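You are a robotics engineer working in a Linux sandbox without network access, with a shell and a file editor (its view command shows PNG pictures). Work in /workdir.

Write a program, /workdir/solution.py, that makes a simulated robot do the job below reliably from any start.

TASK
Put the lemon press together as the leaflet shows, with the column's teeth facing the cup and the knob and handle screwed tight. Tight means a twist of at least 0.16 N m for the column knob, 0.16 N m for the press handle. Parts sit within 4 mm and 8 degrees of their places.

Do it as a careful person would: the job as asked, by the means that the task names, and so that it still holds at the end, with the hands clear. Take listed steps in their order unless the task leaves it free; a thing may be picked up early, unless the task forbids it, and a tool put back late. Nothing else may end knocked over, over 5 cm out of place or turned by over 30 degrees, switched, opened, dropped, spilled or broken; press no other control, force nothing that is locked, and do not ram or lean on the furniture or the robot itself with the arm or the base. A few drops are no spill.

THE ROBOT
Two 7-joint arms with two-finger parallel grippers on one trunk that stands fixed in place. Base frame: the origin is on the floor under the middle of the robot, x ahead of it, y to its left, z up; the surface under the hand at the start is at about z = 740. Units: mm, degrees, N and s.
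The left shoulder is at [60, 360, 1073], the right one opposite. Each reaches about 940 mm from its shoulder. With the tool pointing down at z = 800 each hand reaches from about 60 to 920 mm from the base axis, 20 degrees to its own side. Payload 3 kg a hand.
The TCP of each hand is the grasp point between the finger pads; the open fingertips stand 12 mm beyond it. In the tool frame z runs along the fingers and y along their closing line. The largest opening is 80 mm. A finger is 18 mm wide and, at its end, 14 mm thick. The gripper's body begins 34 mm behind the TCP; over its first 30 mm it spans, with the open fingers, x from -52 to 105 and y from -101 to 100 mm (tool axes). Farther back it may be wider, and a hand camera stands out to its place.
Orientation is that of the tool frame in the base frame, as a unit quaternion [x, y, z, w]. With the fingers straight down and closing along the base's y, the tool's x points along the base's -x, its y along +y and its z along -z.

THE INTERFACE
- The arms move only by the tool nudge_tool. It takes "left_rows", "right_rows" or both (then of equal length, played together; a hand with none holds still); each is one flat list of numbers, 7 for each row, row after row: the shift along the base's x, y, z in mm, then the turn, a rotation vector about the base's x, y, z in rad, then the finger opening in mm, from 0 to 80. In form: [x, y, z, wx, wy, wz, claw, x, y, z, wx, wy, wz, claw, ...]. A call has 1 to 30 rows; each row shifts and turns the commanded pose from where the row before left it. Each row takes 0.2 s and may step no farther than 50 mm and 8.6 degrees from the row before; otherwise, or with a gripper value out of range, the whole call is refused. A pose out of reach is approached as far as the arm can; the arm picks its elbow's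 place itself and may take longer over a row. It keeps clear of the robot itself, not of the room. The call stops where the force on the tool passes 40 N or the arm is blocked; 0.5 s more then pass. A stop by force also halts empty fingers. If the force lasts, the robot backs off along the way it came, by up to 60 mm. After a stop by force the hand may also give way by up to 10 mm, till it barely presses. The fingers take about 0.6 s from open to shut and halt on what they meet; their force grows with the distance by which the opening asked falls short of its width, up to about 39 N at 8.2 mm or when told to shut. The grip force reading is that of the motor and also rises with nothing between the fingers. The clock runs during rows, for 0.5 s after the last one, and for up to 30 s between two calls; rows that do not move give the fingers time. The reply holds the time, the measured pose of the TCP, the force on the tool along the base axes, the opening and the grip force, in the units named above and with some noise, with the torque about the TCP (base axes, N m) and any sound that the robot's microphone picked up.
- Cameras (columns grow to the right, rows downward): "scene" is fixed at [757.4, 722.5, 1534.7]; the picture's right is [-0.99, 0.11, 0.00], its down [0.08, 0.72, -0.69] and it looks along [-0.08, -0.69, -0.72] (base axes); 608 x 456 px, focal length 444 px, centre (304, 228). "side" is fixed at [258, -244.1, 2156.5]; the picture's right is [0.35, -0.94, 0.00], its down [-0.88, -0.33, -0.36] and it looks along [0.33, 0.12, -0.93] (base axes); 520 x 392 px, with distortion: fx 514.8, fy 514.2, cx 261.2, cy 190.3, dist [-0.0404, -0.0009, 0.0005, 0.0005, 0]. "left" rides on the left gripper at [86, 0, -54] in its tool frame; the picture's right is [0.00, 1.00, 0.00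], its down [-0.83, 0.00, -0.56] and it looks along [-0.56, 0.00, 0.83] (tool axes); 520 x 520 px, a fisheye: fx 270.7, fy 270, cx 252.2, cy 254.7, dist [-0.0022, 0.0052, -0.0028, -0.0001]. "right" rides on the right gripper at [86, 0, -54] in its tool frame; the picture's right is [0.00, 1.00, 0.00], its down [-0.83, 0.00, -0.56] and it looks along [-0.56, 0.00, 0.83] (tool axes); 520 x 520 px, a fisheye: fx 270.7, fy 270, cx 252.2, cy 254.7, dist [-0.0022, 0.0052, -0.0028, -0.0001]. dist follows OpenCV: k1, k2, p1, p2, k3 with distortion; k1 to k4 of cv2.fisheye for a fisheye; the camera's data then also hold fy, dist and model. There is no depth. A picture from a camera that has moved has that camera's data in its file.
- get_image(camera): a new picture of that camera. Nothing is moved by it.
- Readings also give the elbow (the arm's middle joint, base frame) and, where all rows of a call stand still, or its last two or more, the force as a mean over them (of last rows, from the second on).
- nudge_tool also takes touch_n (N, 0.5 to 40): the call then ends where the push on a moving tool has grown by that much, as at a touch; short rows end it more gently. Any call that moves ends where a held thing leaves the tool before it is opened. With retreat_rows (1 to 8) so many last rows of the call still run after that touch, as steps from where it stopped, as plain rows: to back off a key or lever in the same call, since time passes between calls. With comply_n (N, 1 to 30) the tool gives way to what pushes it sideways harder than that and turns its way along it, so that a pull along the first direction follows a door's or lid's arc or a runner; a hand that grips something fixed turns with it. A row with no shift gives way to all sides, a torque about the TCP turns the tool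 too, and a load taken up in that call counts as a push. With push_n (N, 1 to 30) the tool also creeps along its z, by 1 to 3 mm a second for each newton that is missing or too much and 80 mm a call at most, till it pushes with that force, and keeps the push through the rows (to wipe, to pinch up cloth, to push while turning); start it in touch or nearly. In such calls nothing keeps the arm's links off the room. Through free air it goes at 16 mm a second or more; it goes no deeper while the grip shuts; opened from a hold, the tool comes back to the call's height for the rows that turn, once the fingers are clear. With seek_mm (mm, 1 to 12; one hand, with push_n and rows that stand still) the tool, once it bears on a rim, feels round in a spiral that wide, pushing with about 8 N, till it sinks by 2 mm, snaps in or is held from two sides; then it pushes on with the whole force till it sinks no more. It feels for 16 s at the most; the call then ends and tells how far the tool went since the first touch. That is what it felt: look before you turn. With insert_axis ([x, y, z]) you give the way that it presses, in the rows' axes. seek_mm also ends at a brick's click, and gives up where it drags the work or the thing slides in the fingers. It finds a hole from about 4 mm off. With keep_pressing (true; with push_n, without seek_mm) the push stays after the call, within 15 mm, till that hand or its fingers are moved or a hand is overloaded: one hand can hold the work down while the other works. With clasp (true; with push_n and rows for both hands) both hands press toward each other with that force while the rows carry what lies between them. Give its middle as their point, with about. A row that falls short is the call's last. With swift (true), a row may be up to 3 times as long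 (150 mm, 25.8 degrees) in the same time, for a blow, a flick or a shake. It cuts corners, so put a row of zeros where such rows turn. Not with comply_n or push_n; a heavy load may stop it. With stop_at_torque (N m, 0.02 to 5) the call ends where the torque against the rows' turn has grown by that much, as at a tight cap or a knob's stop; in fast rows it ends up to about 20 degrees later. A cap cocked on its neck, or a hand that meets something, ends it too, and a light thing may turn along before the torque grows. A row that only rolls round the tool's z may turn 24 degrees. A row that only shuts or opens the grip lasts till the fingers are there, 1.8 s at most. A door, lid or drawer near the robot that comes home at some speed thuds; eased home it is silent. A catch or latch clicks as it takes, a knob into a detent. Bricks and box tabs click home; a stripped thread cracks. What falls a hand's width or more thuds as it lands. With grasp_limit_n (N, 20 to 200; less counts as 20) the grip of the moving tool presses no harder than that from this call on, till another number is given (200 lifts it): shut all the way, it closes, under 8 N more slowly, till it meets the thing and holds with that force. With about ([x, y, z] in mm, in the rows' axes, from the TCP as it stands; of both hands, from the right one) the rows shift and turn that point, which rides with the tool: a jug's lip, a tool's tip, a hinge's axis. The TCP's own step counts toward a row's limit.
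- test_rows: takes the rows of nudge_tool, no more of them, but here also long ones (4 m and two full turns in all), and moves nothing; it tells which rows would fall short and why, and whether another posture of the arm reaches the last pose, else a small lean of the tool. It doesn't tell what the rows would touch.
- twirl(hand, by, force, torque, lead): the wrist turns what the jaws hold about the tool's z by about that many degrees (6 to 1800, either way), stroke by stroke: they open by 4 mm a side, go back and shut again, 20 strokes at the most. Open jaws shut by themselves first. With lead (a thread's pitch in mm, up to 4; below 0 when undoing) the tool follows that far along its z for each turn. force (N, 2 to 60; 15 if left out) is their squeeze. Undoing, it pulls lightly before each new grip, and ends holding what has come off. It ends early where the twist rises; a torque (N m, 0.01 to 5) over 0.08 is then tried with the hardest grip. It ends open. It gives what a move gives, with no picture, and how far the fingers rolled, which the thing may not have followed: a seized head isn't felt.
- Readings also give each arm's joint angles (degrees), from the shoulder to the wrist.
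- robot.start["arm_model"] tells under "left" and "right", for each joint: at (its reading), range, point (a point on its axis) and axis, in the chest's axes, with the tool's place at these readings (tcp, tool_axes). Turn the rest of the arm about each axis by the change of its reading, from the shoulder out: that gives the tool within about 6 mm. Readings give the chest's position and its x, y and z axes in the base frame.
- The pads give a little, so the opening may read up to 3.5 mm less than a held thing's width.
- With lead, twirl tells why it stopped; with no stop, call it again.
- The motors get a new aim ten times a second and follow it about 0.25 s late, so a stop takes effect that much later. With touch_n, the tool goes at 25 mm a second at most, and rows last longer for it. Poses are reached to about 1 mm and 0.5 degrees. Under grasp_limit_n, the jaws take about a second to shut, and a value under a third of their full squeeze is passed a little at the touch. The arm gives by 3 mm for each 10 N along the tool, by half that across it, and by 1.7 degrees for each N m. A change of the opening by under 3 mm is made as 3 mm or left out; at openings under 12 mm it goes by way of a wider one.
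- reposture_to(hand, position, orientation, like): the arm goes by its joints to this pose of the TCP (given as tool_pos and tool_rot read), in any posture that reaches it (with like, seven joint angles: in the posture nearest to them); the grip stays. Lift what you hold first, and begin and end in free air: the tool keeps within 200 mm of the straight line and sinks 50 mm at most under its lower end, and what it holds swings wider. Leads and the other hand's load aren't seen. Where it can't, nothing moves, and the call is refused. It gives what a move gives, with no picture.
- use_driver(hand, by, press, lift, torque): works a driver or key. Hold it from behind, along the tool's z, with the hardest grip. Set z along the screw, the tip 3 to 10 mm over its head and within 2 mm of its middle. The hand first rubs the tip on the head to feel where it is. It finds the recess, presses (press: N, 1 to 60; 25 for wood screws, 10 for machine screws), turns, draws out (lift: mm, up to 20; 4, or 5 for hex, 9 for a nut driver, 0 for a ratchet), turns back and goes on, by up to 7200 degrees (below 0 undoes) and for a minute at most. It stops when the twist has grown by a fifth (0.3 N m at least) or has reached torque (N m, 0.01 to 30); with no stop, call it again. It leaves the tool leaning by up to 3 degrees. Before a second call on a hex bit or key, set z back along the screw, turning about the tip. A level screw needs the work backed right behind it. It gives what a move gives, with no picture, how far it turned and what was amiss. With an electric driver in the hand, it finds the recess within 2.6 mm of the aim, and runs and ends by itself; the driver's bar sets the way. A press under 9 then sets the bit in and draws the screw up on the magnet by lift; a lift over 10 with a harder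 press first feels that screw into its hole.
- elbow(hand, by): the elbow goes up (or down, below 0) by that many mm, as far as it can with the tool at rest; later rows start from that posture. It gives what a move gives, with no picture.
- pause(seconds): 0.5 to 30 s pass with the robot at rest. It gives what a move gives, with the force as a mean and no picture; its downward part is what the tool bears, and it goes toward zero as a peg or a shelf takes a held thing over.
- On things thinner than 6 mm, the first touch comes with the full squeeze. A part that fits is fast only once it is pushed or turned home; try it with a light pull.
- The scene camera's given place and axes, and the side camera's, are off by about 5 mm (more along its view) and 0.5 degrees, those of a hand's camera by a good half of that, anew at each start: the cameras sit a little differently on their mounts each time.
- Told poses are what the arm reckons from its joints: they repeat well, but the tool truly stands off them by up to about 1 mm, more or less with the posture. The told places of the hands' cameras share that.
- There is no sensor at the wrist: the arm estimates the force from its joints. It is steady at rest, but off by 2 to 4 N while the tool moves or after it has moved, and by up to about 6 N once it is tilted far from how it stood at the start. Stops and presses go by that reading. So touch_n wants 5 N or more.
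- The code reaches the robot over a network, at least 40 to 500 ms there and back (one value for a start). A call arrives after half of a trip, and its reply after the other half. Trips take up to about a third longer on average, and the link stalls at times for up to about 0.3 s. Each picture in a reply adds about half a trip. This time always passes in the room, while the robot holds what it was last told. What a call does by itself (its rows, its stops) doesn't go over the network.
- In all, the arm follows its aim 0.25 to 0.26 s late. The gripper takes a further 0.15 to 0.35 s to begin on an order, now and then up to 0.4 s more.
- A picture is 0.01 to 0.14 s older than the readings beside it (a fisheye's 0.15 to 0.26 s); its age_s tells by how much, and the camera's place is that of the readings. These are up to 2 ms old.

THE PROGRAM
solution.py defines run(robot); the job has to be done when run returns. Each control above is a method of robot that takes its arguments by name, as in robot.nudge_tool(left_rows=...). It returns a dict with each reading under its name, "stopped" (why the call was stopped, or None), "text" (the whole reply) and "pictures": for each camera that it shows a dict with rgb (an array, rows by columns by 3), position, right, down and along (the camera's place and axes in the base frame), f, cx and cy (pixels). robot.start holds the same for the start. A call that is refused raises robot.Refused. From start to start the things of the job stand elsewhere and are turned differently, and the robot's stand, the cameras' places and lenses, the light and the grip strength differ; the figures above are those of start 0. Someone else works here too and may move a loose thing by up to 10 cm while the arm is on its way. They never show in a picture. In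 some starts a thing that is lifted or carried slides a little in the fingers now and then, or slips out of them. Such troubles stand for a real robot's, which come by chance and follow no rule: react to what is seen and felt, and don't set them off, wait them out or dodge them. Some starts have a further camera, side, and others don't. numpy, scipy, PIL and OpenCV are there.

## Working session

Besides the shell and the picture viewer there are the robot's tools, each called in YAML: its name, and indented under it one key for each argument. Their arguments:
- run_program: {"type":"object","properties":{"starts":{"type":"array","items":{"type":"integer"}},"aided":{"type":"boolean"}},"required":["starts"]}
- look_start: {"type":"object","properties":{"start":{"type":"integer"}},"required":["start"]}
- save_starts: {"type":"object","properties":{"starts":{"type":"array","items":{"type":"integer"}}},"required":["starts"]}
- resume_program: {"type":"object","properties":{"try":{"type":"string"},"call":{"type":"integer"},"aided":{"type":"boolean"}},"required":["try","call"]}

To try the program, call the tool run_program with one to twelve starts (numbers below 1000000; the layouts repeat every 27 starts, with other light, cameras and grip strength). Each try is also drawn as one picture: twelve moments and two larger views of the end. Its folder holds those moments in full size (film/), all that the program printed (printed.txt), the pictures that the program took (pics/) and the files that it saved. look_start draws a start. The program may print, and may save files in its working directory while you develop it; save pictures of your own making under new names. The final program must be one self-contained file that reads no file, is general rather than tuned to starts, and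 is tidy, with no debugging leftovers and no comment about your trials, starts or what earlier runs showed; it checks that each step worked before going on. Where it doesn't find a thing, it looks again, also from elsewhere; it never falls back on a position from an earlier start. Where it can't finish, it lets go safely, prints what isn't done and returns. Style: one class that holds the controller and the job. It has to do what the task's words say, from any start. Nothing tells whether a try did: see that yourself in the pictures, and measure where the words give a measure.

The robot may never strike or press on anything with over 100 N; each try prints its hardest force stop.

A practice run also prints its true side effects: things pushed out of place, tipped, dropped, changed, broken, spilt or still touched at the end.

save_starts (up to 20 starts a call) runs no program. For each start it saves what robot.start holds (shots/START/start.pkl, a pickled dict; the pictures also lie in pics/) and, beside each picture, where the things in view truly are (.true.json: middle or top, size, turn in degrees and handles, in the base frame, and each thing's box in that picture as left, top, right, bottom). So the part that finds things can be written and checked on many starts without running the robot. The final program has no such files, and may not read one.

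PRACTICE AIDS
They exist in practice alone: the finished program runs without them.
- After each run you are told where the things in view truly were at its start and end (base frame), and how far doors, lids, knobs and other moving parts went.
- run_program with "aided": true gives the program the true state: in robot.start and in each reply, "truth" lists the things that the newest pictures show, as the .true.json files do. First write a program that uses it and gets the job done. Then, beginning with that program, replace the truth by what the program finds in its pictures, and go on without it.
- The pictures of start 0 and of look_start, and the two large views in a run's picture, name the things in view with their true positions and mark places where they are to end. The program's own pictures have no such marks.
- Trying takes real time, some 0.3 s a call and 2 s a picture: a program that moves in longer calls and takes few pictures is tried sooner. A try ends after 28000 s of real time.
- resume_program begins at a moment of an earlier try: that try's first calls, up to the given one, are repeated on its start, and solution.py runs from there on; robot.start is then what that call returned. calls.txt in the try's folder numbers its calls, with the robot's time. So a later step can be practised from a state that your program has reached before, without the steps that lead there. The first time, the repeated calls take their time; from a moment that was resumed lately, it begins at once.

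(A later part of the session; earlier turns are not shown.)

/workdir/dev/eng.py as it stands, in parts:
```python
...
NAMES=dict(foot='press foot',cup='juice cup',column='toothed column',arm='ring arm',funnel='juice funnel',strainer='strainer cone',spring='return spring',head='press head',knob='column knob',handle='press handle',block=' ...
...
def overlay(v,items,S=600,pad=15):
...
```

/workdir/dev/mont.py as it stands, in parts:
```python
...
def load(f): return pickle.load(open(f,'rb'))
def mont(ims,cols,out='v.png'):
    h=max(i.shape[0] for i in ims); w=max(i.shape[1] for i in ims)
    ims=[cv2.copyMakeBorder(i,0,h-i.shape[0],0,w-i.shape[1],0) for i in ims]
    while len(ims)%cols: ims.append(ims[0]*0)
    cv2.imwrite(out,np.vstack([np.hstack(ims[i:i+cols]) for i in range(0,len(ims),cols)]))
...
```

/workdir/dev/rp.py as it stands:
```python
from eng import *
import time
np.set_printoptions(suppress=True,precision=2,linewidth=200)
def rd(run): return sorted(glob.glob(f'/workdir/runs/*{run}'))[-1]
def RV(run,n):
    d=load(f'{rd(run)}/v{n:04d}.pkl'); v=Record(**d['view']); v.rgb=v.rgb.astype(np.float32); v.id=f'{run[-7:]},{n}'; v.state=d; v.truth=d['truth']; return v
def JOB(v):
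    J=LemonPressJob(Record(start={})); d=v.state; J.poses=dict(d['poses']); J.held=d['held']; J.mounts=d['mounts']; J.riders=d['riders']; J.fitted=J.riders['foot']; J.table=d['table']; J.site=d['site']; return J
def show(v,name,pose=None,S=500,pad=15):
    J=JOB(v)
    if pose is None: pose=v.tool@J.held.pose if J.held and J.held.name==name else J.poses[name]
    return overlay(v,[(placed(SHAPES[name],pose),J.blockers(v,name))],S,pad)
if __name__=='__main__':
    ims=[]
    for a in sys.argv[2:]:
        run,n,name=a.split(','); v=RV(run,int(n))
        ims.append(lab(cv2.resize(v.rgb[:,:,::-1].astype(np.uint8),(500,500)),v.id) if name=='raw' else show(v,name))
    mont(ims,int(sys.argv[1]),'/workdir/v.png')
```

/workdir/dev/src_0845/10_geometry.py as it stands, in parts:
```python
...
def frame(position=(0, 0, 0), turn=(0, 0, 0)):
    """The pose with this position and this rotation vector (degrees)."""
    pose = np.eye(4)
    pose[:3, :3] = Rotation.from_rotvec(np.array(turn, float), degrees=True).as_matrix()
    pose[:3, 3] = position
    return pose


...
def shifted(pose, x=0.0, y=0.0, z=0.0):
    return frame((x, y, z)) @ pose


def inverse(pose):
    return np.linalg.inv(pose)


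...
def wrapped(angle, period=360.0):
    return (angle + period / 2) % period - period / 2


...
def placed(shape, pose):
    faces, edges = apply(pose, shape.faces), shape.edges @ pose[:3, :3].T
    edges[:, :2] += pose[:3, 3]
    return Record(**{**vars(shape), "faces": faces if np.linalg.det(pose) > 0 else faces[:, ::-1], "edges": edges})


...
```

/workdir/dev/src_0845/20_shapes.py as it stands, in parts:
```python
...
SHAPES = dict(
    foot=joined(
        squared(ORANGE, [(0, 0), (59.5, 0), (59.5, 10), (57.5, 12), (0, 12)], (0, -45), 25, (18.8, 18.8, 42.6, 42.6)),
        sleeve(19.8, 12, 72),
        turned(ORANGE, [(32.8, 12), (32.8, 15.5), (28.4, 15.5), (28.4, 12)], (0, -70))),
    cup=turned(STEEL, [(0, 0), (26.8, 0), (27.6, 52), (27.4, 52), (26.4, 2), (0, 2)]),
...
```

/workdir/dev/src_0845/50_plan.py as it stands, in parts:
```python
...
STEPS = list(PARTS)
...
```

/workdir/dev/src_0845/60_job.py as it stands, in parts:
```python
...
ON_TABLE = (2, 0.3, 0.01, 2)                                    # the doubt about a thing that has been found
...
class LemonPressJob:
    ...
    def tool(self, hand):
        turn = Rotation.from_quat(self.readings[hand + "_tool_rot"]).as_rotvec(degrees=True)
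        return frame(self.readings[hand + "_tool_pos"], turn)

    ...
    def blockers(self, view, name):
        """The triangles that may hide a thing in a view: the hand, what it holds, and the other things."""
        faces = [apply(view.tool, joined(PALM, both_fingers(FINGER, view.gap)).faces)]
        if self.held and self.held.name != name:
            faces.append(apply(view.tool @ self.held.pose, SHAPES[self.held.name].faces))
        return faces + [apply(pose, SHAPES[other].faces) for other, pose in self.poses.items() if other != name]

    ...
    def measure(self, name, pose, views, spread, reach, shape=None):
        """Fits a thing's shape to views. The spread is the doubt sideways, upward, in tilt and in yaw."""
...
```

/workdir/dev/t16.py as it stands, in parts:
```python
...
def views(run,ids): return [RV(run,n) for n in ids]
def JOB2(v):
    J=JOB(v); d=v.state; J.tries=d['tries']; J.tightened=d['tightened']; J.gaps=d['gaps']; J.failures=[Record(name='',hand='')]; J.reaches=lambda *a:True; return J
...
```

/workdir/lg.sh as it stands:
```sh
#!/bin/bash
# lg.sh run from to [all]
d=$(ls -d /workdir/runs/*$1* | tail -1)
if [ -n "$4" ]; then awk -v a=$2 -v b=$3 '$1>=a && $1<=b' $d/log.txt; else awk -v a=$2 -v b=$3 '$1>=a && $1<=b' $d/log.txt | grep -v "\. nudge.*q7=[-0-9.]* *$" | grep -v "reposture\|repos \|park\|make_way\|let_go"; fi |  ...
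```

```bash
cd /workdir/dev; grep -l "find_on_press\|DOME" *.py | xargs ls -la; grep -h "find_on_press strainer" ../runs/04[4-9]*/log.txt ../runs/05*/log.txt | awk '{t=$0; sub(/.* t/,"",t); sub(/\).*/,"",t); if (t+0>8) print}' | wc -l;  grep "find_on_press strainer" ../runs/04[4-9]*/log.txt ../runs/05*/log.txt | awk '{t=$0; sub(/.* t/,"",t); sub(/\).*/,"",t); if (t+0>8) print}' | cut -c9-170; W=200 ../lg.sh 053_start149 1003 1013 all | cut -c1-170
```

```text
-rw-r--r-- 1 agent agent 84665 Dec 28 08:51 final_052.py
-rw-r--r-- 1 agent agent  6550 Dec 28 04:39 hook.py
-rw-r--r-- 1 agent agent   799 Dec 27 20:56 t15.py
-rw-r--r-- 1 agent agent   461 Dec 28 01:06 t29.py
-rw-r--r-- 1 agent agent   637 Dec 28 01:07 t31.py
-rw-r--r-- 1 agent agent   703 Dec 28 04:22 t44.py
-rw-r--r-- 1 agent agent  1112 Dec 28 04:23 t45.py
-rw-r--r-- 1 agent agent   985 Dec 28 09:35 t74.py
3
051_start120/log.txt: 347  608.6     find_on_press strainer [v345 v343 v341 v339] = m0.62 s0.67(680.8,76.0,858.0 y-129.0 t30.8)  cpu16
053_start149/log.txt: 675 1070.1     find_on_press strainer [v664 v666 v668 v670 v673] = m0.59 s0.32(634.0,35.7,851.5 y-146.7 t13.9)  cpu14
053_start149/log.txt:1038 1884.8     find_on_press strainer [v1028 v1030 v1032 v1034 v1036] = m0.66 s0.53(637.4,43.7,859.9 y-132.8 t33.4)  cpu13
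1003 1828.8 . nudge l (700.6,22.6,959.9 y-72.8 t0.2) g29.2/34 F[-1.7, -1.1, 1.1] T[-0.08, 0.0, 0.11] q7=-28.0 
1004 1830.6 . nudge l (700.4,22.5,959.8 y-103.0 t0.2) g29.2/34 F[-2.2, -0.2, -0.7] T[-0.14, -0.04, 0.02] q7=-56.2 
1005 1832.4 . nudge l (700.3,22.6,959.7 y-133.2 t0.1) g29.2/34 F[-3.6, 0.5, 0.9] T[-0.03, -0.04, 0.03] q7=-85.2 
1006 1834.2 . nudge l (700.3,23.2,959.6 y-163.1 t0.3) g29.2/34 F[-1.9, -0.5, 0.9] T[0.05, -0.15, -0.07] q7=-113.4 
1007 1835.9 . nudge l (700.6,22.8,959.5 y167.0 t0.2) g29.2/34 F[-2.3, -0.2, 0.2] T[0.07, 0.03, 0.03] q7=-142.2 
1008 1836.9 . nudge l (700.5,22.2,959.8 y168.7 t0.4) g29.2/34 F[-3.9, -0.4, 4.1] T[0.1, 0.06, 0.03] q7=-140.5 
1008 1836.9 stroke true [702.0, 22.0, 952.0] y-145.0 t0
1009 1838.6 . nudge l (699.9,22.1,959.4 y168.7 t0.5) g29.4/21 F[-1.9, -0.8, 0.4] T[0.14, -0.12, 0.06] q7=-140.4 
1010 1838.6 JOLT@1010[5. 3. 8.]
1010 1840.1 . nudge l (700.5,22.5,959.6 y168.7 t0.5) g30.4/0 F[0.1, -0.6, 0.3] T[0.08, -0.02, -0.01] q7=-140.4 
1011 1840.1 JOLT@1011[-17. -30. 25.]
1011 1841.3 . nudge l (700.5,22.5,959.6 y168.7 t0.5) g41.4/0 F[0.1, -0.7, 0.3] T[0.08, 0.0, -0.01] q7=-140.4 
1012 1847.9 . nudge l (701.6,22.3,957.7 y13.3 t0.4) g41.4/0 F[0.7, 0.0, 0.9] T[0.01, 0.02, -0.01] q7=52.2 
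1013 1849.6 . nudge l (701.3,22.8,958.2 y47.6 t0.4) g41.4/0 F[1.2, 0.2, -0.5] T[0.05, 0.13, -0.04] q7=84.9 
```

```bash
cd /workdir/dev; cat t44.py t45.py; ls *.txt *.log 2>/dev/null; grep -l "JOLT" ../runs/*/log.txt | while read f; do echo $f $(grep JOLT $f | awk '{$1="";$2="";print}' | head -3 | xargs); done
```

```text
from t16 import *
import re
run='043_start75'; L=open(rd(run)+'/log.txt').read(); ims=[]
for n in (671,1196):
    m=re.search(rf'^ *{n} .*> take_stock \[(.*?)\]',L,re.M); V=views(run,[int(x[1:]) for x in m.group(1).split()]); J=JOB2(V[-1])
    print(V[-1].truth[NAMES['strainer']],V[-1].truth[NAMES['funnel']])
    J.put('funnel',J.find_on_press('funnel',V).pose)
    seat=seat_of('strainer',J.poses); s=J.measure('strainer',seat,V,(1.5,2.5,2,2),16); r=J.find_on_press('strainer',V); print(s.match,s.seen,(inverse(seat)@s.pose)[:3,3],r.match,r.seen)
    for p in (s.pose,r.pose): ims+=[overlay(v,[(placed(SHAPES['strainer'],p),J.blockers(v,'strainer'))],300,15) for v in V]
mont(ims,5,'/workdir/v.png')
from rp import *
import pickle
DOME=turned(STEEL,[(0,2),(19.4,2),(19.9,12),(17.3,21),(10,29),(0,36)])
cases=pickle.load(open('cases30.pkl','rb')); k=int(sys.argv[1])
cases=[c for c in cases if c[2]]+[c for c in cases if not c[2] and c[3]>=7 and c[0]>='040'][::-1]
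out=[]
for run,ids,off,n,t in cases[k::2]:
    V=[RV(run,i) for i in ids]; J=JOB(max(V,key=lambda v:int(v.id.split(',')[1])))
    r=J.find_on_press('funnel',V)
    if r.match>=GOOD_MATCH: J.put('funnel',r.pose)
    om=J.measure; log=[]; J.measure=lambda *a:(log.append(om(*a)),log[-1])[1]
    J.find_on_press('strainer',V); seat=seat_of('strainer',J.poses)
    s=log[0]; jo=[r for r in log[1:] if tilt_of(inverse(seat)@r.pose)>12 or length((r.pose-seat)[:2,3])>14]; b=max(jo,key=lambda r:r.match)
    d=[om('strainer',p,V,sp,reach,DOME) for p,sp,reach in ((seat,(1.5,1,0.5,0.01),8),(b.pose,(0.5,0.5,0.5,0.01),4))]
    print(run,ids[-1],'OFF' if off else 'ok ',n,f"t{t['tilt']} seated {s.match:.2f} jolted {b.match:.2f} s{b.seen:.2f} t{tilt_of(b.pose):.0f} | dome {d[0].match:.2f} {d[1].match:.2f}  seen {d[0].seen:.2f} {d[1].seen:.2f}",flush=True)
shapes_src.txt
slips.txt
../runs/036_start27/log.txt JOLT@532[-1. 23. 0.]
../runs/036_start31/log.txt JOLT@500[ 4. 16. 0.] JOLT@1043[-22. 68. 44.] JOLT@1044[ 0. 3. -22.]
../runs/036_start38/log.txt JOLT@309[ 0. 14. 0.]
../runs/041_start65/log.txt JOLT@324[19. 10. 0.]
../runs/043_start81/log.txt JOLT@396[-1. 45. 25.]
../runs/047_start85/log.txt JOLT@320[ 4. -5. -1.] JOLT@895[-1. 5. 0.]
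../runs/048_start85/log.txt JOLT@70[18. 39. 0.]
../runs/051_start126/log.txt JOLT@487[ -1. -26. 167.]
../runs/051_start127/log.txt JOLT@461[-23. 84. 131.] JOLT@462[ 0. 7. 34.]
../runs/053_start145/log.txt JOLT@316[-3. 7. 0.] JOLT@356[13. 13. 1.] JOLT@357[ 7. -28. -1.]
../runs/053_start149/log.txt JOLT@1010[5. 3. 8.] JOLT@1011[-17. -30. 25.]
../runs/053_start153/log.txt JOLT@348[ 2. 20. -1.] JOLT@349[ -2. -37. 1.]
```

```bash
cd /workdir; W=190 ./lg.sh 053_start145 308 318 all | grep -v "fit m"; echo; W=190 ./lg.sh 053_start145 349 364 all | grep -v "fit m"; echo;  W=190 ./lg.sh 053_start153 341 354 all | grep -v "fit m"
```

```text
 308 517.5 locate_held [v304 v306 v308] = None inhand [-7.6 -0. 32.1] world(700.0,42.8,971.1 y-29.1 t0.6) ERR(0.9,-0.3,2.5 y140) truetilt 0 z970.0
 308 517.5 locate column [v304 v306 v308] [1.50 0.80 0.70 1.20] = 0.62 (699.1,43.4,753.2 y-119.7 t0.2) ERR(0.3,0.7,1.2 y0) truetilt 1 z752.0
 309 519.5 . nudge l (700.2,45.7,995.2 y-90.5 t11.0) g34.6/41 F[0.0, -0.7, 0.2] T[0.02, 0.1, 0.1] q7=-53.7 
 310 520.6 . nudge l (700.1,45.5,994.8 y-91.0 t10.4) g34.6/41 F[-0.6, -0.5, 0.8] T[0.0, 0.04, 0.15] q7=-54.3 
 311 521.7 . nudge l (699.0,44.5,995.8 y-90.5 t10.9) g34.6/41 F[-1.2, -0.5, 0.0] T[0.02, -0.03, 0.06] q7=-53.6 
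 312 522.9 . nudge l (699.0,45.5,994.7 y-90.5 t10.9) g34.6/41 F[-1.3, 0.0, 0.3] T[-0.06, -0.02, 0.11] q7=-53.6 
 313 527.9 . nudge l (700.3,45.0,920.3 y-91.0 t10.3) g34.6/41 F[-0.5, -0.9, 0.5] T[0.06, 0.01, 0.1] q7=-52.3 {'touch_n': 7} STOP row 22 (left hand): TOUCH
 314 529.6 . pause l (700.2,45.0,920.3 y-91.0 t10.3) g34.6/41 F[-0.6, -0.8, 0.8] T[0.06, 0.01, 0.1] q7=-52.3 {'seconds': 1} 
 314 529.6 < lower = (699.3,43.8,863.2 y-29.7 t0.2) 
 314 529.6 > let_go 
 315 531.1 . nudge l (700.2,45.0,920.3 y-91.0 t10.3) g34.8/22 F[-0.7, -0.8, 0.7] T[0.06, 0.0, 0.1] q7=-52.3 
 316 531.1 JOLT@316[-3. 7. 0.]
 316 532.7 . nudge l (700.2,44.9,920.4 y-91.0 t10.3) g35.8/0 F[-0.7, -0.8, 1.2] T[0.05, 0.01, 0.12] q7=-52.3 
 317 533.9 . nudge l (700.2,44.9,920.4 y-91.0 t10.3) g43.8/0 F[-0.8, -0.7, 1.0] T[0.05, -0.01, 0.12] q7=-52.3 
 318 535.8 . nudge l (700.3,45.4,965.1 y-91.0 t10.3) g43.8/0 F[-0.1, -0.8, 0.4] T[-0.04, -0.05, 0.07] q7=-53.5 
 318 535.8 < let_go = None 

 350 601.3 . nudge r (643.7,18.0,998.2 y150.6 t0.5) g17.8/42 F[-0.1, 0.4, -4.5] T[0.23, 0.13, 0.03] q7=-109.6 
 352 603.2 . nudge r (668.6,61.2,1006.1 y150.6 t0.5) g17.8/41 F[-0.4, -2.3, -4.9] T[0.34, -0.06, -0.01] q7=-108.2 
 353 603.2 locate_held [v349 v351 v353] = None inhand [36. -0.2 36.1] world(700.2,43.4,970.3 y-119.9 t0.7) ERR(0.3,0.9,1.0 y-1) truetilt 1 z968.0
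 353 603.2 locate column [v349 v351 v353] [1.50 0.80 0.70 1.20] = 0.65 (698.6,43.8,752.4 y-119.8 t0.0) ERR(-0.4,0.8,0.4 y0) truetilt 1 z752.0
 354 605.2 . nudge r (668.0,61.6,998.6 y150.6 t0.7) g17.8/41 F[0.6, -1.9, -3.1] T[0.44, 0.17, -0.01] q7=-108.5 
 355 606.4 . nudge r (667.4,61.5,997.2 y150.6 t0.7) g17.8/41 F[0.5, -1.6, -2.9] T[0.35, -0.02, -0.08] q7=-108.3 
 356 606.4 JOLT@356[13. 13. 1.]
 356 610.7 . nudge r (667.6,61.3,935.3 y150.5 t0.8) g17.8/41 F[0.2, -0.4, -4.3] T[0.16, 0.28, -0.13] q7=-107.5 {'touch_n': 7} STOP row 18 (right hand): TOUCH
 357 610.7 JOLT@357[ 7. -28. -1.]
 357 612.4 . pause r (667.4,61.4,935.2 y150.6 t0.7) g17.8/41 F[-0.4, -0.2, -4.5] T[0.04, 0.1, -0.04] q7=-107.5 {'seconds': 1} 
 357 612.4 < lower = (698.7,43.8,897.4 y-119.8 t0.0) 
 357 612.4 > let_go 
 358 613.9 . nudge r (667.7,61.2,934.8 y150.6 t0.7) g17.9/21 F[-0.2, -0.1, -4.4] T[-0.01, 0.01, -0.11] q7=-107.5 
 359 615.5 . nudge r (667.4,61.4,935.5 y150.5 t0.6) g18.9/0 F[-0.2, -0.1, -0.2] T[0.09, 0.1, 0.05] q7=-107.3 
 360 616.8 . nudge r (667.4,61.4,935.5 y150.5 t0.6) g26.9/0 F[-0.1, -0.2, -0.3] T[0.11, 0.11, 0.05] q7=-107.3 
 361 618.8 . nudge r (667.8,61.1,980.2 y150.5 t0.6) g26.9/0 F[-1.0, 0.0, -1.0] T[0.09, -0.07, 0.02] q7=-108.0 
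 361 618.8 < let_go = None 
 362 620.1 . nudge r (686.1,100.1,979.6 y150.5 t0.6) g26.9/0 F[0.0, -1.7, 0.9] T[0.32, 0.15, -0.13] q7=-107.9 
 364 622.2 . nudge r (643.1,17.4,981.1 y150.5 t0.6) g26.9/0 F[0.5, -0.5, -0.1] T[0.26, 0.29, -0.06] q7=-109.3 

 342 580.8 . nudge l (655.8,64.5,1001.9 y179.3 t23.9) g35.0/34 F[0.6, -0.6, -2.4] T[0.1, -0.02, 0.16] q7=-119.0 
 343 580.8 locate_held [v339 v341 v343] = None inhand [-13.3 -0. 29.8] world(655.7,64.5,969.3 y-15.7 t1.1) ERR(-0.9,0.4,1.5 y-55) truetilt 0 z969.0
 343 580.8 locate column [v339 v341 v343] [1.50 0.80 0.70 1.20] = 0.67 (656.2,66.4,752.3 y-179.9 t0.4) ERR(-0.1,0.8,0.2 y0) truetilt 1 z752.0
 344 583.2 . nudge l (656.3,66.9,994.0 y-179.6 t24.6) g35.0/35 F[0.7, -0.9, -0.4] T[0.05, 0.04, 0.12] q7=-116.5 
 345 588.1 . nudge l (657.0,66.7,917.6 y-179.9 t24.5) g35.0/34 F[0.5, 0.4, 0.2] T[0.0, 0.2, 0.04] q7=-108.3 {'touch_n': 7} STOP row 22 (left hand): TOUCH
 346 589.8 . pause l (656.9,66.8,917.5 y-179.9 t24.5) g35.0/35 F[0.2, 0.0, 0.2] T[0.02, 0.18, 0.04] q7=-108.3 {'seconds': 1} 
 346 589.8 < lower = (657.0,66.9,862.3 y-14.9 t0.4) 
 346 589.8 > let_go 
 347 591.1 . nudge l (656.8,66.8,917.5 y-179.9 t24.5) g35.0/21 F[0.3, 0.5, -0.7] T[-0.01, 0.2, 0.04] q7=-108.2 
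 348 591.1 JOLT@348[ 2. 20. -1.]
 348 592.8 . nudge l (656.6,66.7,917.6 y-179.9 t24.6) g36.0/0 F[-0.4, -0.7, 0.5] T[0.05, 0.05, 0.13] q7=-108.1 
 349 592.8 JOLT@349[ -2. -37. 1.]
 349 594.4 . nudge l (656.7,66.8,917.7 y-179.9 t24.5) g44.0/0 F[-0.4, 0.4, 0.2] T[-0.04, 0.02, 0.13] q7=-108.2 
 350 596.2 . nudge l (656.9,67.3,961.5 y-179.9 t24.5) g44.0/0 F[0.0, -0.8, -3.2] T[0.06, -0.02, 0.04] q7=-113.6 
 350 596.2 < let_go = None 
 351 597.3 . nudge l (657.0,67.6,982.5 y-179.9 t24.5) g44.0/0 F[-0.6, 0.5, -3.6] T[-0.09, -0.33, -0.1] q7=-116.1 
 352 598.5 . nudge l (657.1,117.5,983.3 y-179.9 t24.6) g44.0/0 F[0.7, -2.0, -1.7] T[0.05, -0.07, 0.11] q7=-121.0 
 354 600.3 . nudge l (656.7,17.3,982.1 y-179.9 t24.5) g44.0/0 F[0.1, 2.0, -0.9] T[-0.29, -0.11, -0.1] q7=-112.7 
```

```bash
cd /workdir; W=220 ./lg.sh 053_start151 33 40 all | grep -v "fit m"; echo; W=220 ./lg.sh 053_start154 57 64 all | grep -v "fit m"; grep "search cup\|find_on_press cup" runs/053_start154/log.txt | cut -c1-200; cd dev; python3 - <<'E'
from rp import *
for k in (sorted(glob.glob(rd('053_start154')+'/v*.pkl'))[i] for i in (40,60,-1)):
    t=load(k)['truth']; print(k[-9:],t[NAMES['cup']],t[NAMES['foot']]['centre'],t[NAMES['foot']]['yaw'])
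E
```

```text
 33 85.0 locate_held [v33] = None inhand [21.3 -0.3 50.1] world(778.6,-20.8,761.3 y-91.5 t1.0) ERR(0.3,1.9,-0.5 y-0) truetilt 1 z760.0
 33 85.0 < lift = None 
 33 85.0 > lower <foot right cost 1.5 goal(722.0,0.0,740.0 y-100.0 t0.0) hold(0.0,0.0,55.0 y180.0 t24.0)>
 34 88.2 . nudge r (722.3,0.3,814.6 y80.0 t23.8) g39.9/44 F[-2.0, 0.8, -16.3] T[-0.34, -0.56, -0.06] q7=-68.8 
 35 88.2 locate_held [v35] = None inhand [21.2 -0.3 50.3] world(722.3,1.2,760.0 y-99.7 t1.4) ERR(0.5,2.4,-0.5 y0) truetilt 1 z759.0
 36 89.8 . nudge r (721.4,-0.2,805.3 y79.9 t24.1) g39.9/44 F[-0.6, -0.5, -17.2] T[-0.11, -0.38, 0.06] q7=-69.2 
 37 91.6 . nudge r (721.3,-0.7,795.0 y79.8 t24.2) g39.9/44 F[0.0, -0.6, -14.4] T[-0.02, -0.11, -0.06] q7=-69.6 {'touch_n': 24} STOP row 6 (right hand): the force on the tool passed its limit at 40 N (the readings are fro
 38 93.3 . pause r (722.2,-0.3,795.1 y79.8 t24.2) g39.9/44 F[-0.7, -0.4, -14.7] T[-0.19, -0.34, -0.17] q7=-69.5 {'seconds': 1} 
 39 93.3 locate_held [v39] = None inhand [21.6 -0.3 50.2] world(722.5,0.6,740.4 y-100.0 t1.0) ERR(0.5,2.0,-0.7 y-0) truetilt 0 z740.0
 39 93.3 < lower = (722.5,0.6,740.4 y-100.0 t1.0) 
 39 93.3 > let_go 
 40 95.2 . nudge r (721.8,-0.3,795.1 y79.9 t24.0) g39.9/22 F[-1.7, -0.2, -14.6] T[-0.08, -0.14, -0.12] q7=-69.4 

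 57 126.3 . nudge l (664.9,88.9,825.2 y-111.8 t0.3) g61.8/0 F[0.6, -2.4, 2.1] T[0.33, 0.15, -0.07] q7=-80.5 
 58 127.4 . nudge l (663.7,87.8,826.2 y-111.6 t0.3) g61.8/0 F[1.3, -0.6, 0.9] T[0.16, 0.26, -0.13] q7=-80.6 
 59 129.7 . nudge l (664.2,88.1,795.5 y-111.6 t0.3) g61.8/0 F[-0.2, -0.2, -0.3] T[0.04, 0.28, -0.09] q7=-80.1 {'touch_n': 8} 
 60 131.5 . nudge l (664.3,88.2,795.4 y-111.6 t0.4) g40.0/33 F[-1.4, -0.2, -0.5] T[-0.31, -0.49, 0.01] q7=-80.0 
 60 131.5 < grasp = None 
 60 131.5 > lift <foot left cost 0.4 goal(700.0,44.0,740.0 y180.0 t0.0) hold(0.0,-0.0,55.0 y180.0 t0.0)>
 61 132.9 . nudge l (661.4,89.2,796.0 y-111.6 t0.4) g40.0/33 F[-1.6, -0.2, -5.8] T[0.28, 0.12, -0.09] q7=-79.9 STOP row 4 (left hand): the force on the tool passed its limit at 40 N (the readings are from after the stop)
 62 134.6 . pause l (661.2,89.4,796.3 y-111.6 t0.2) g40.0/33 F[-3.8, 0.1, -3.7] T[0.05, -0.38, -0.16] q7=-79.8 {'seconds': 1} 
 63 134.6 locate_held [v63] = None inhand [-0.4 0.1 55.1] world(660.9,88.9,741.2 y68.5 t0.7) ERR(0.0,-0.3,0.3 y0) truetilt 0 z740.0
 63 134.6 < lift = None 
 63 134.6 > lower <foot left cost 0.4 goal(700.0,44.0,740.0 y180.0 t0.0) hold(0.0,-0.0,55.0 y180.0 t0.0)>
 64 136.4 . nudge l (661.5,88.7,812.3 y-111.7 t1.3) g40.0/33 F[1.8, -1.8, -15.6] T[0.18, 0.57, -0.17] q7=-80.4 
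  22   39.2   search cup [arr arr] [v4 v6 v8 v10 v14 v16 v18 v20] = None (716.3,509.7,739.9 y-0.0 t0.0) ERR(-0.6,-0.4,-0.1 y-21) truetilt 0 z740.0
 126  237.2     find_on_press cup [v109 v124 v107 v103] = m0.31 s0.66(699.2,113.2,751.2 y-179.5 t1.4) 
 126  237.2   search cup [arr arr] [v103 v105 v107 v109 v115 v118 v121 v124] = None (839.7,128.0,768.6 y-167.4 t91.6) ERR(-0.7,-0.4,4.8 y-97) truetilt 89 z735.0 cpu6
v0155.pkl {'name': 'juice cup', 'centre': [698.0, 116.0, 781.0], 'size': [56.0, 55.0, 52.0], 'yaw': -50.0, 'tilt': 174, 'foot_top_z': [751.0, 810.0]} [699.0, 89.0, 776.0] -179.0
v0224.pkl {'name': 'juice cup', 'centre': [698.0, 116.0, 781.0], 'size': [56.0, 55.0, 52.0], 'yaw': -50.0, 'tilt': 174, 'foot_top_z': [751.0, 810.0]} [699.0, 89.0, 776.0] -179.0
v0770.pkl {'name': 'juice cup', 'centre': [699.0, 116.0, 780.0], 'size': [56.0, 55.0, 52.0], 'yaw': -50.0, 'tilt': 175, 'foot_top_z': [751.0, 810.0]} [699.0, 89.0, 776.0] -179.0
```

```bash
cd /workdir/dev; cat > t76.py <<'E'
from rp import *
for d in sorted(sum([glob.glob(f'/workdir/runs/{p}*') for p in sys.argv[1:]],[])):
    fs=sorted(glob.glob(d+'/v*.pkl'))
    if not fs: continue
    t=load(fs[-1])['truth']; done='put together' in open(d+'/printed.txt').read()
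    if not t or not done: continue
    bad=[f"{k} tilt {t[NAMES[k]]['tilt']}" for k in STEPS if t[NAMES[k]]['tilt']>4]
    bad+=[f"{k} yaw {wrapped(t[NAMES[k]]['yaw']-t[NAMES['foot']]['yaw'])}" for k in ('column','arm','funnel','head') if abs(wrapped(t[NAMES[k]]['yaw']-t[NAMES['foot']]['yaw']))>4]
    if bad: print(d[-12:],bad)
E
python3 t76.py 03 04 05; cd ..; W=220 ./lg.sh 053_start154 126 165 | grep -v "fit m" | grep "cup\|!!" | cut -c1-220
```

```text
/031_start31 ['strainer tilt 20', 'funnel yaw 23.0']
/040_start54 ['spring tilt 179']
053_start154 ['cup tilt 175']
 126 237.2 find_on_press cup [v109 v124 v107 v103] = m0.31 s0.66(699.2,113.2,751.2 y-179.5 t1.4) 
 126 237.2 locate cup [v109 v107 v124 v103] [2 0.30 0.01 2] 4 = 0.76 (839.7,128.0,768.6 y-167.4 t91.6) ERR(-0.7,-0.4,4.8 y-97) truetilt 89 z735.0
 126 237.2 search cup [arr arr] [v103 v105 v107 v109 v115 v118 v121 v124] = None (839.7,128.0,768.6 y-167.4 t91.6) ERR(-0.7,-0.4,4.8 y-97) truetilt 89 z735.0 cpu6
 126 237.2 hindrances cup = [] 
 127 237.2 feasible [<cup left cost 7.1 goal(698.7,113.1,752.8 y-59.5 t0.2) hold(-0.0,0.0,40.0 y180.0 t72.0)> = <cup left cost 7.1 goal(698.7,113.1,752.8 y-59.5 t0.2) hold(-0.0,0.0,40.0 y180.0 t72.0)> 
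 127 237.2 next_plan = <cup left cost 7.1 goal(698.7,113.1,752.8 y-59.5 t0.2) hold(-0.0,0.0,40.0 y180.0 t72.0)> 
 127 237.2 > carry_out <cup left cost 7.1 goal(698.7,113.1,752.8 y-59.5 t0.2) hold(-0.0,0.0,40.0 y180.0 t72.0)>
 127 237.2 > grasp <cup left cost 7.1 goal(698.7,113.1,752.8 y-59.5 t0.2) hold(-0.0,0.0,40.0 y180.0 t72.0)>
 131 251.2 locate cup [v131] [4 0.30 0.30 3] 20 = 0.71 (841.5,128.7,769.7 y-167.6 t94.0) ERR(1.1,0.3,3.8 y-98) truetilt 89 z735.0
 135 258.1 > lift <cup left cost 7.1 goal(698.7,113.1,752.8 y-59.5 t0.2) hold(-0.0,0.0,40.0 y180.0 t72.0)>
 137 259.8 > lower <cup left cost 7.1 goal(698.7,113.1,752.8 y-59.5 t0.2) hold(-0.0,0.0,40.0 y180.0 t72.0)>
```

```bash
cd /workdir; W=220 ./lg.sh 053_start154 135 175 all | grep -v "\. nudge.*q7=[-0-9.]* *$" | cut -c1-200; cd dev; cat > t77.py <<'E'
from t16 import *
run='053_start154'
V=views(run,[109,107,124,103,131,137]); J=JOB2(RV(run,131)); p=J.poses['cup']
ims=[overlay(v,[(placed(SHAPES['cup'],p if i<5 else v.tool@inverse(RV(run,137).tool)@shifted(p,z=22)),J.blockers(v,'cup'))],400,25) for i,v in enumerate(V)]
mont(ims,3,'/workdir/v.png')
flip=frame((0,0,52),(180,0,0))
for VV in (V[:4],V[4:5]):
    for q in (p,p@flip):
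        r=J.measure('cup',q,VV,ON_TABLE,6); print(r.match,r.seen)
E
python3 t77.py; cat ../src/30_vision.py
```

```text
 135 258.1 < grasp = None 
 135 258.1 > lift <cup left cost 7.1 goal(698.7,113.1,752.8 y-59.5 t0.2) hold(-0.0,0.0,40.0 y180.0 t72.0)>
 137 259.8 fit m0.58 s0.91 d[-0.9 -0.1 0.1] r[-0. -0.5 -0.1]
 137 259.8 fit m0.58 s0.90 d[-0.8 -0.1 -0. ] r[ 0. -1. -0.]
 137 259.8 locate_held [v137] = None inhand [-39.2 -0.1 12.3] world(842.7,129.2,792.8 y-167.6 t94.5) ERR(2.3,0.8,4.5 y-97) truetilt 89 z757.0
 137 259.8 < lift = None 
 137 259.8 > lower <cup left cost 7.1 goal(698.7,113.1,752.8 y-59.5 t0.2) hold(-0.0,0.0,40.0 y180.0 t72.0)>
 145 274.6 fit m0.63 s0.90 d[-0.5 0.2 0. ] r[ 0.2 -0. 1.4]
 145 274.6 fit m0.64 s0.89 d[-0.5 0.2 0. ] r[0.4 0.4 2.3]
 145 274.6 locate_held [v140 v142 v145] = None inhand [-39.7 -1. 12.3] world(699.1,113.7,771.1 y-60.0 t1.8) ERR(0.3,1.3,-1.7 y-9) truetilt 176 z772.0
 145 274.6 fit m0.82 s0.22 d[-0.5 -1.1 -0.6] r[ 0.2 -0. 0.1]
 145 274.6 locate foot [v140 v142 v145] [1.50 0.80 0.70 1.20] = 0.82 (699.8,44.2,740.1 y-179.4 t0.2) ERR(0.3,0.3,-0.2 y-0) truetilt 0 z740.0
 147 278.2 . nudge l (699.7,114.3,795.1 y121.7 t72.8) g53.7/33 F[0.1, -0.9, -0.2] T[0.2, 0.3, 0.08] q7=13.1 {'touch_n': 7} STOP row 5 (left hand): TOUCH
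 148 279.9 . pause l (699.7,114.2,795.1 y121.7 t72.8) g53.7/33 F[0.1, -0.9, -0.2] T[0.19, 0.31, 0.08] q7=13.1 {'seconds': 1} 
 148 279.9 < lower = (699.0,114.2,752.0 y-59.4 t0.2) 
 148 279.9 > let_go 
 152 286.2 < let_go = None 
 165 310.1 > park left
 167 314.9 . repos l (420.3,400.2,1089.5 y0.2 t0.0) g79.9/0 F[2.1, -1.9, 0.7] T[0.34, 0.33, -0.07] q7=-5.8 {'position': [420.0, 400.0, 1090.0], 'like': [4.4, -6.7, 3.3, 133.5, 0.5, 53.2, 7.4], 'orient
 167 314.9 < park = None 
 167 314.9 fit m0.61 s0.61 d[-0. -0.8 1.9] r[-1.7 -3.9 0. ]
 167 314.9 locate cup [v155 v157 v161 v163 v165] [1.50 1.50 2 2] 16 = 0.61 (698.4,113.9,753.9 y-59.4 t4.4) ERR(0.0,-0.2,0.9 y-9) truetilt 174 z751.0
 167 314.9 > take_stock [v155 v157 v161 v163 v165]
 167 314.9 < take_stock = None cup
 167 314.9 < carry_out = None 
 167 314.9 hindrances column = [] 
 168 314.9 feasible [<column left cost 0.6 goal(699.8,44.2,752.1 y-179.4 t0.2) hold(0.0,-0.0,176.0 y-0.0 t0.0)> = <column left cost 0.6 goal(699.8,44.2,752.1 y-179.4 t0.2) hold(0.0,-0.0,176.0 y-0.0 t0
 168 314.9 next_plan = <column left cost 0.6 goal(699.8,44.2,752.1 y-179.4 t0.2) hold(0.0,-0.0,176.0 y-0.0 t0.0)> 
 168 314.9 > carry_out <column left cost 0.6 goal(699.8,44.2,752.1 y-179.4 t0.2) hold(0.0,-0.0,176.0 y-0.0 t0.0)>
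 168 314.9 > grasp <column left cost 0.6 goal(699.8,44.2,752.1 y-179.4 t0.2) hold(0.0,-0.0,176.0 y-0.0 t0.0)>
 170 319.6 > watch v170
 170 319.6 fit m0.96 s0.87 d[-0.1 0. 0.1] r[-0. -0. -0.1]
 170 319.6 fit m0.85 s0.87 d[ 0.1 -0.2 0. ] r[ 0. -0. -0.3]
 170 319.6 fit m0.70 s0.51 d[ 0.1 -0.1 0. ] r[-0. -0. -0.]
 170 319.6 < watch = None 
 171 319.6 fit m0.67 s0.78 d[ 0.8 -0.1 0. ] r[-0.1 0.2 -0.3]
 171 319.6 locate column [v171] [4 0.30 0.30 3] 20 = 0.67 (775.0,328.8,745.9 y-8.4 t0.2) ERR(0.3,-1.0,-0.1 y-0) truetilt 0 z746.0
 174 325.3 . nudge l (775.8,329.4,921.9 y-8.7 t0.2) g39.8/0 F[-0.4, -1.1, 2.1] T[0.21, 0.08, 0.02] q7=-5.0 {'touch_n': 8} 
 175 327.0 < grasp = None 
 175 327.0 > lift <column left cost 0.6 goal(699.8,44.2,752.1 y-179.4 t0.2) hold(0.0,-0.0,176.0 y-0.0 t0.0)>
0.728744505575268 0.6504672897196262
0.7636106052429298 0.571764705882353
0.7164160394979993 0.785377358490566
0.8483183772950597 0.551622418879056

# ---------------------------------------------------------------- fitting a shape to pictures

def to_pixels(view, points):
    """Where points of the base frame appear in a fisheye view."""
    local = (points - view.eye[:3, 3]) @ view.eye[:3, :3]
    off_axis = np.hypot(local[..., 0], local[..., 1]) + 1e-9
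    angle = np.arctan2(off_axis, local[..., 2])
    scale = angle * np.polyval([*view.dist[::-1], 1], angle ** 2) / off_axis
    return local[..., :2] * scale[..., None] * view.focal + view.centre


def in_picture(view, pixels, margin=4):
    inside = np.all((pixels > margin) & (pixels < np.array(view.rgb.shape[1::-1]) - 1 - margin), -1)
    return inside & (length(pixels - view.centre) < IMAGE_CIRCLE - margin)


def sample(image, pixels):
    pixels = pixels.astype(np.float32)
    return cv2.remap(image, pixels[..., 0], pixels[..., 1], cv2.INTER_LINEAR, borderMode=cv2.BORDER_REPLICATE)


def hidden(eye, points, faces):
    """Which points lie behind any of the triangles."""
    rays = (points - eye).astype(np.float32)
    a, b, c = (faces - eye).astype(np.float32).transpose(1, 0, 2)
    volume = np.sum(a * np.cross(c, b), 1)
    a, b, c, volume = (array[volume > 0] for array in (a, b, c, volume))
    u, v, w = (rays @ np.cross(p, q).T for p, q in ((b, a), (c, b), (a, c)))
    return np.any((u >= 0) & (v >= 0) & (w >= 0) & (u + v + w > volume), 1)


def visible_edges(shape, view, blockers):
    """Evenly spread points on the outline and the creases of a placed shape, with their normals in the picture."""
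    eye = view.eye[:3, 3]
    start, end, first, second = shape.edges.transpose(1, 0, 2)
    facing = [np.sum(normal * (eye - start), 1) > 0 for normal in (first, second)]
    outline = facing[0] != facing[1]
    chosen = np.flatnonzero(outline | (facing[0] & (np.sum(first * second, 1) < CREASE)))
    run = np.r_[0, np.cumsum(length(to_pixels(view, end[chosen]) - to_pixels(view, start[chosen])))]
    spacing = max(3.0, run[-1] / 500)
    marks = np.arange(spacing / 2, run[-1], spacing)
    slot = np.searchsorted(run, marks) - 1
    index, share = chosen[slot], (marks - run[slot]) / np.diff(run)[slot]
    points = start[index] + share[:, None] * (end - start)[index]
    outward = unit(first + second)[index]
    pixels = to_pixels(view, points)
    seen = in_picture(view, pixels)
    seen[seen] = ~hidden(eye, (points + 0.4 * outward)[seen], np.concatenate([shape.faces, *blockers]))
    along = unit(to_pixels(view, points + 0.1 * unit(end - start)[index]) - pixels)
    normals = np.c_[-along[:, 1], along[:, 0]]
    normals *= np.where(np.sum(normals * (to_pixels(view, points + 0.1 * outward) - pixels), 1) < 0, -1, 1)[:, None]
    tones = np.where(outline[index], shape.edge_tones[index], -1)
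    return Record(points=points[seen], pixels=pixels[seen], normals=normals[seen], tones=tones[seen],
                  index=index[seen], share=share[seen], whole=len(points))


def orangeness(colour):
    return (colour[..., 0] - colour[..., 1]) / (colour[..., 0] + 20)


def edge_strength(view, edges, reach):
    """How much the picture looks like the wanted edge, in half pixels across each edge point."""
    steps = np.arange(-2 * reach - 2, 2 * reach + 3) / 2
    across = edges.pixels[:, None] + steps[:, None] * edges.normals[:, None]
    along = (edges.normals @ [[0, 1], [-1, 0]])[:, None]
    colour = sum(sample(view.rgb, across + side * along) for side in (-1.2, 0, 1.2)) / 3
    rise = (colour[:, 4:] - colour[:, :-4]) + (colour[:, 3:-1] - colour[:, 1:-3])
    strength = length(rise) / (colour.mean((1, 2))[:, None] + 25)
    dark, orange = edges.tones == DARK, edges.tones == ORANGE
    strength[dark] *= np.where(rise[dark].sum(-1) > 0, 1, 0.3)
    strength[orange] *= np.where(orangeness(colour[orange, :-4]) > ORANGENESS, 1, 0.3)
    return strength


def saturated(strength):
    return strength ** 2 / (strength ** 2 + CLEAR_EDGE ** 2)


def nearest_edge(strength):
    """For each row, the offset (pixels) of the best peak near the middle, and how clear it is."""
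    before, peak, after = strength[:, :-2], strength[:, 1:-1], strength[:, 2:]
    offsets = (np.arange(peak.shape[1]) - peak.shape[1] // 2) / 2
    merit = ((peak >= before) & (peak > after)) * np.sqrt(peak) * np.exp(-(offsets / 2.5) ** 2)
    best = np.arange(len(peak)), merit.argmax(1)
    finer = (before - after)[best] / np.minimum((before - 2 * peak + after)[best], -1e-6) / 4
    found = merit[best] > 0
    return (offsets[best[1]] + finer) * found, saturated(peak[best]) * found


def edge_slopes(view, edges, axes):
    """Pixels that each edge point moves across itself for a mm or a degree along or about the axes."""
    arms = edges.points - axes[:3, 3]
    motions = [np.broadcast_to(axis, arms.shape) for axis in axes[:3, :3].T]
    motions += [np.radians(np.cross(axis, arms)) for axis in axes[:3, :3].T]
    moved = to_pixels(view, edges.points + 0.05 * np.array(motions))
    return np.sum((moved - edges.pixels) * edges.normals, -1).T / 0.05


def search_step(slopes, strength, reach):
    """The step, in spreads of the prior, that lays most edge points on edges; tried on a lattice."""
    _, sizes, directions = np.linalg.svd(slopes / math.sqrt(len(slopes)), full_matrices=False)
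    spans = np.minimum(2.5 * sizes, reach)
    pitch = 0.8
    while np.prod(2 * (spans // pitch) + 1) > 6000:
        pitch *= 1.1
    ticks = [np.arange(-(span // pitch), span // pitch + 1) * pitch / (size + 1e-9) for span, size in zip(spans, sizes)]
    steps = np.array(list(itertools.product(*ticks))) @ directions
    merit = np.sqrt(saturated(strength)).astype(np.float32)
    merit = cv2.GaussianBlur(merit, (0, 1), pitch) - cv2.GaussianBlur(merit, (0, 1), 8 + 2 * pitch)
    merit[:, [0, -1]] = 0
    some = np.arange(0, len(slopes), 1 + len(slopes) // 500)
    slots = np.clip(np.rint(2 * (steps @ slopes[some].T + reach)), 0, 4 * reach).astype(np.int32)
    return steps[np.argmax(merit[some, slots].mean(1) - 0.004 * np.sum(steps ** 2, 1))]


def fit(sights, axes, spread, reach):
    """Finds the motion that lays a shape's edges on those of the pictures.

    Each sight is a view, the shape as it is expected, and the triangles that may hide it. The spread tells
    how far the shape may be off: mm along the axes and degrees about them. Edges are sought within reach pixels.
    """
    spread, state = np.array(spread, float), np.zeros(6)
    result = Record(motion=np.eye(4), match=0.0, seen=0.0)
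    for span in [reach] * (reach > 4) + [max(4, reach // 2)] * (reach > 12) + [4] * 4:
        slopes, strength, whole = [], [], 0
        for view, shape, blockers in sights:
            edges = visible_edges(placed(shape, result.motion), view, blockers)
            whole += edges.whole
            if len(edges.points):
                slopes.append(edge_slopes(view, edges, axes) * spread)
                strength.append(edge_strength(view, edges, span))
        if sum(map(len, slopes)) < 15:
            return Record(motion=np.eye(4), match=0.0, seen=0.0)
        slopes, strength = np.concatenate(slopes), np.concatenate(strength)
        if span > 4:
            state = state + search_step(slopes, strength, span)
        else:
            offsets, clearness = nearest_edge(strength)
            step = np.zeros(6)
            for scale in (1.5, 1.0, 0.7, 0.6):
                agree = clearness / (1 + ((offsets - slopes @ step) / scale) ** 2) ** 2
                weighted = slopes.T * agree / 1.2 ** 2
                step = np.linalg.solve(weighted @ slopes + np.eye(6), weighted @ offsets - state)
            state = state + step
            result.match = np.mean(np.sqrt(clearness) * np.exp(-(offsets - slopes @ step) ** 2 / 1.5))
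            result.seen = len(slopes) / whole
        result.motion = axes @ frame(*(state * spread).reshape(2, 3)) @ inverse(axes)
    return result


def worth(result):
    """A fit's match, with a discount if little of the shape is in sight: a few points may match by chance."""
    return result.match * ramp(result.seen, 0.05, 0.45)


def light_on(view, points, blockers):
    """The logarithm of the brightness at these points; NaN where the view does not show them."""
    pixels = to_pixels(view, points)
    seen = in_picture(view, pixels) & ~hidden(view.eye[:3, 3], points, np.concatenate(blockers))
    return np.where(seen, np.log(sample(view.rgb, pixels[None])[0].mean(-1) + 20), np.nan)


def teeth(view, column, blockers):
    """How clearly the column's side to -y shows teeth: over 1 if it does, NaN if the view cannot tell."""
    heights = np.arange(108, 168, 0.5)
    points = apply(column, np.c_[0 * heights, 0 * heights - 9.5, heights])
    ends = to_pixels(view, points[[0, -1]])
    if dot(unit(view.eye[:3, 3] - points[0]), -column[:3, 1]) < 0.35 or length(ends[1] - ends[0]) < 44:
        return np.nan
    light, window = light_on(view, points, blockers), np.hanning(len(points))
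    ripple = (light - light @ window / window.sum()) * window
    return abs(np.mean(ripple * np.exp(2j * np.pi * heights / TOOTH_PITCH))) / 0.01


def mouth(view, cup, blockers):
    """The same for the cup's top: its mouth shows streaks of light, whereas its bottom is plain."""
    points = apply(cup, np.array([(x, y, 52.5) for x in range(-14, 15, 4) for y in range(-14, 15, 4)]))
    if dot(unit(view.eye[:3, 3] - points[0]), cup[:3, 2]) < 0.15:
        return np.nan
    return light_on(view, points, blockers).std() / 0.05


def bore(view, knob, blockers):
    """The same for the knob's underside, which has a black hole in its middle."""
    cross = (1, 0), (0, 1), (-1, 0), (0, -1)
    points = apply(knob, np.array([(radius * x, radius * y, -0.5) for radius in (1.5, 8) for x, y in cross]))
    if dot(unit(view.eye[:3, 3] - points[0]), -knob[:3, 2]) < 0.3:
        return np.nan
    light = light_on(view, points, blockers)
    return (light[4:].min() - light[:4].min()) / 0.2
```

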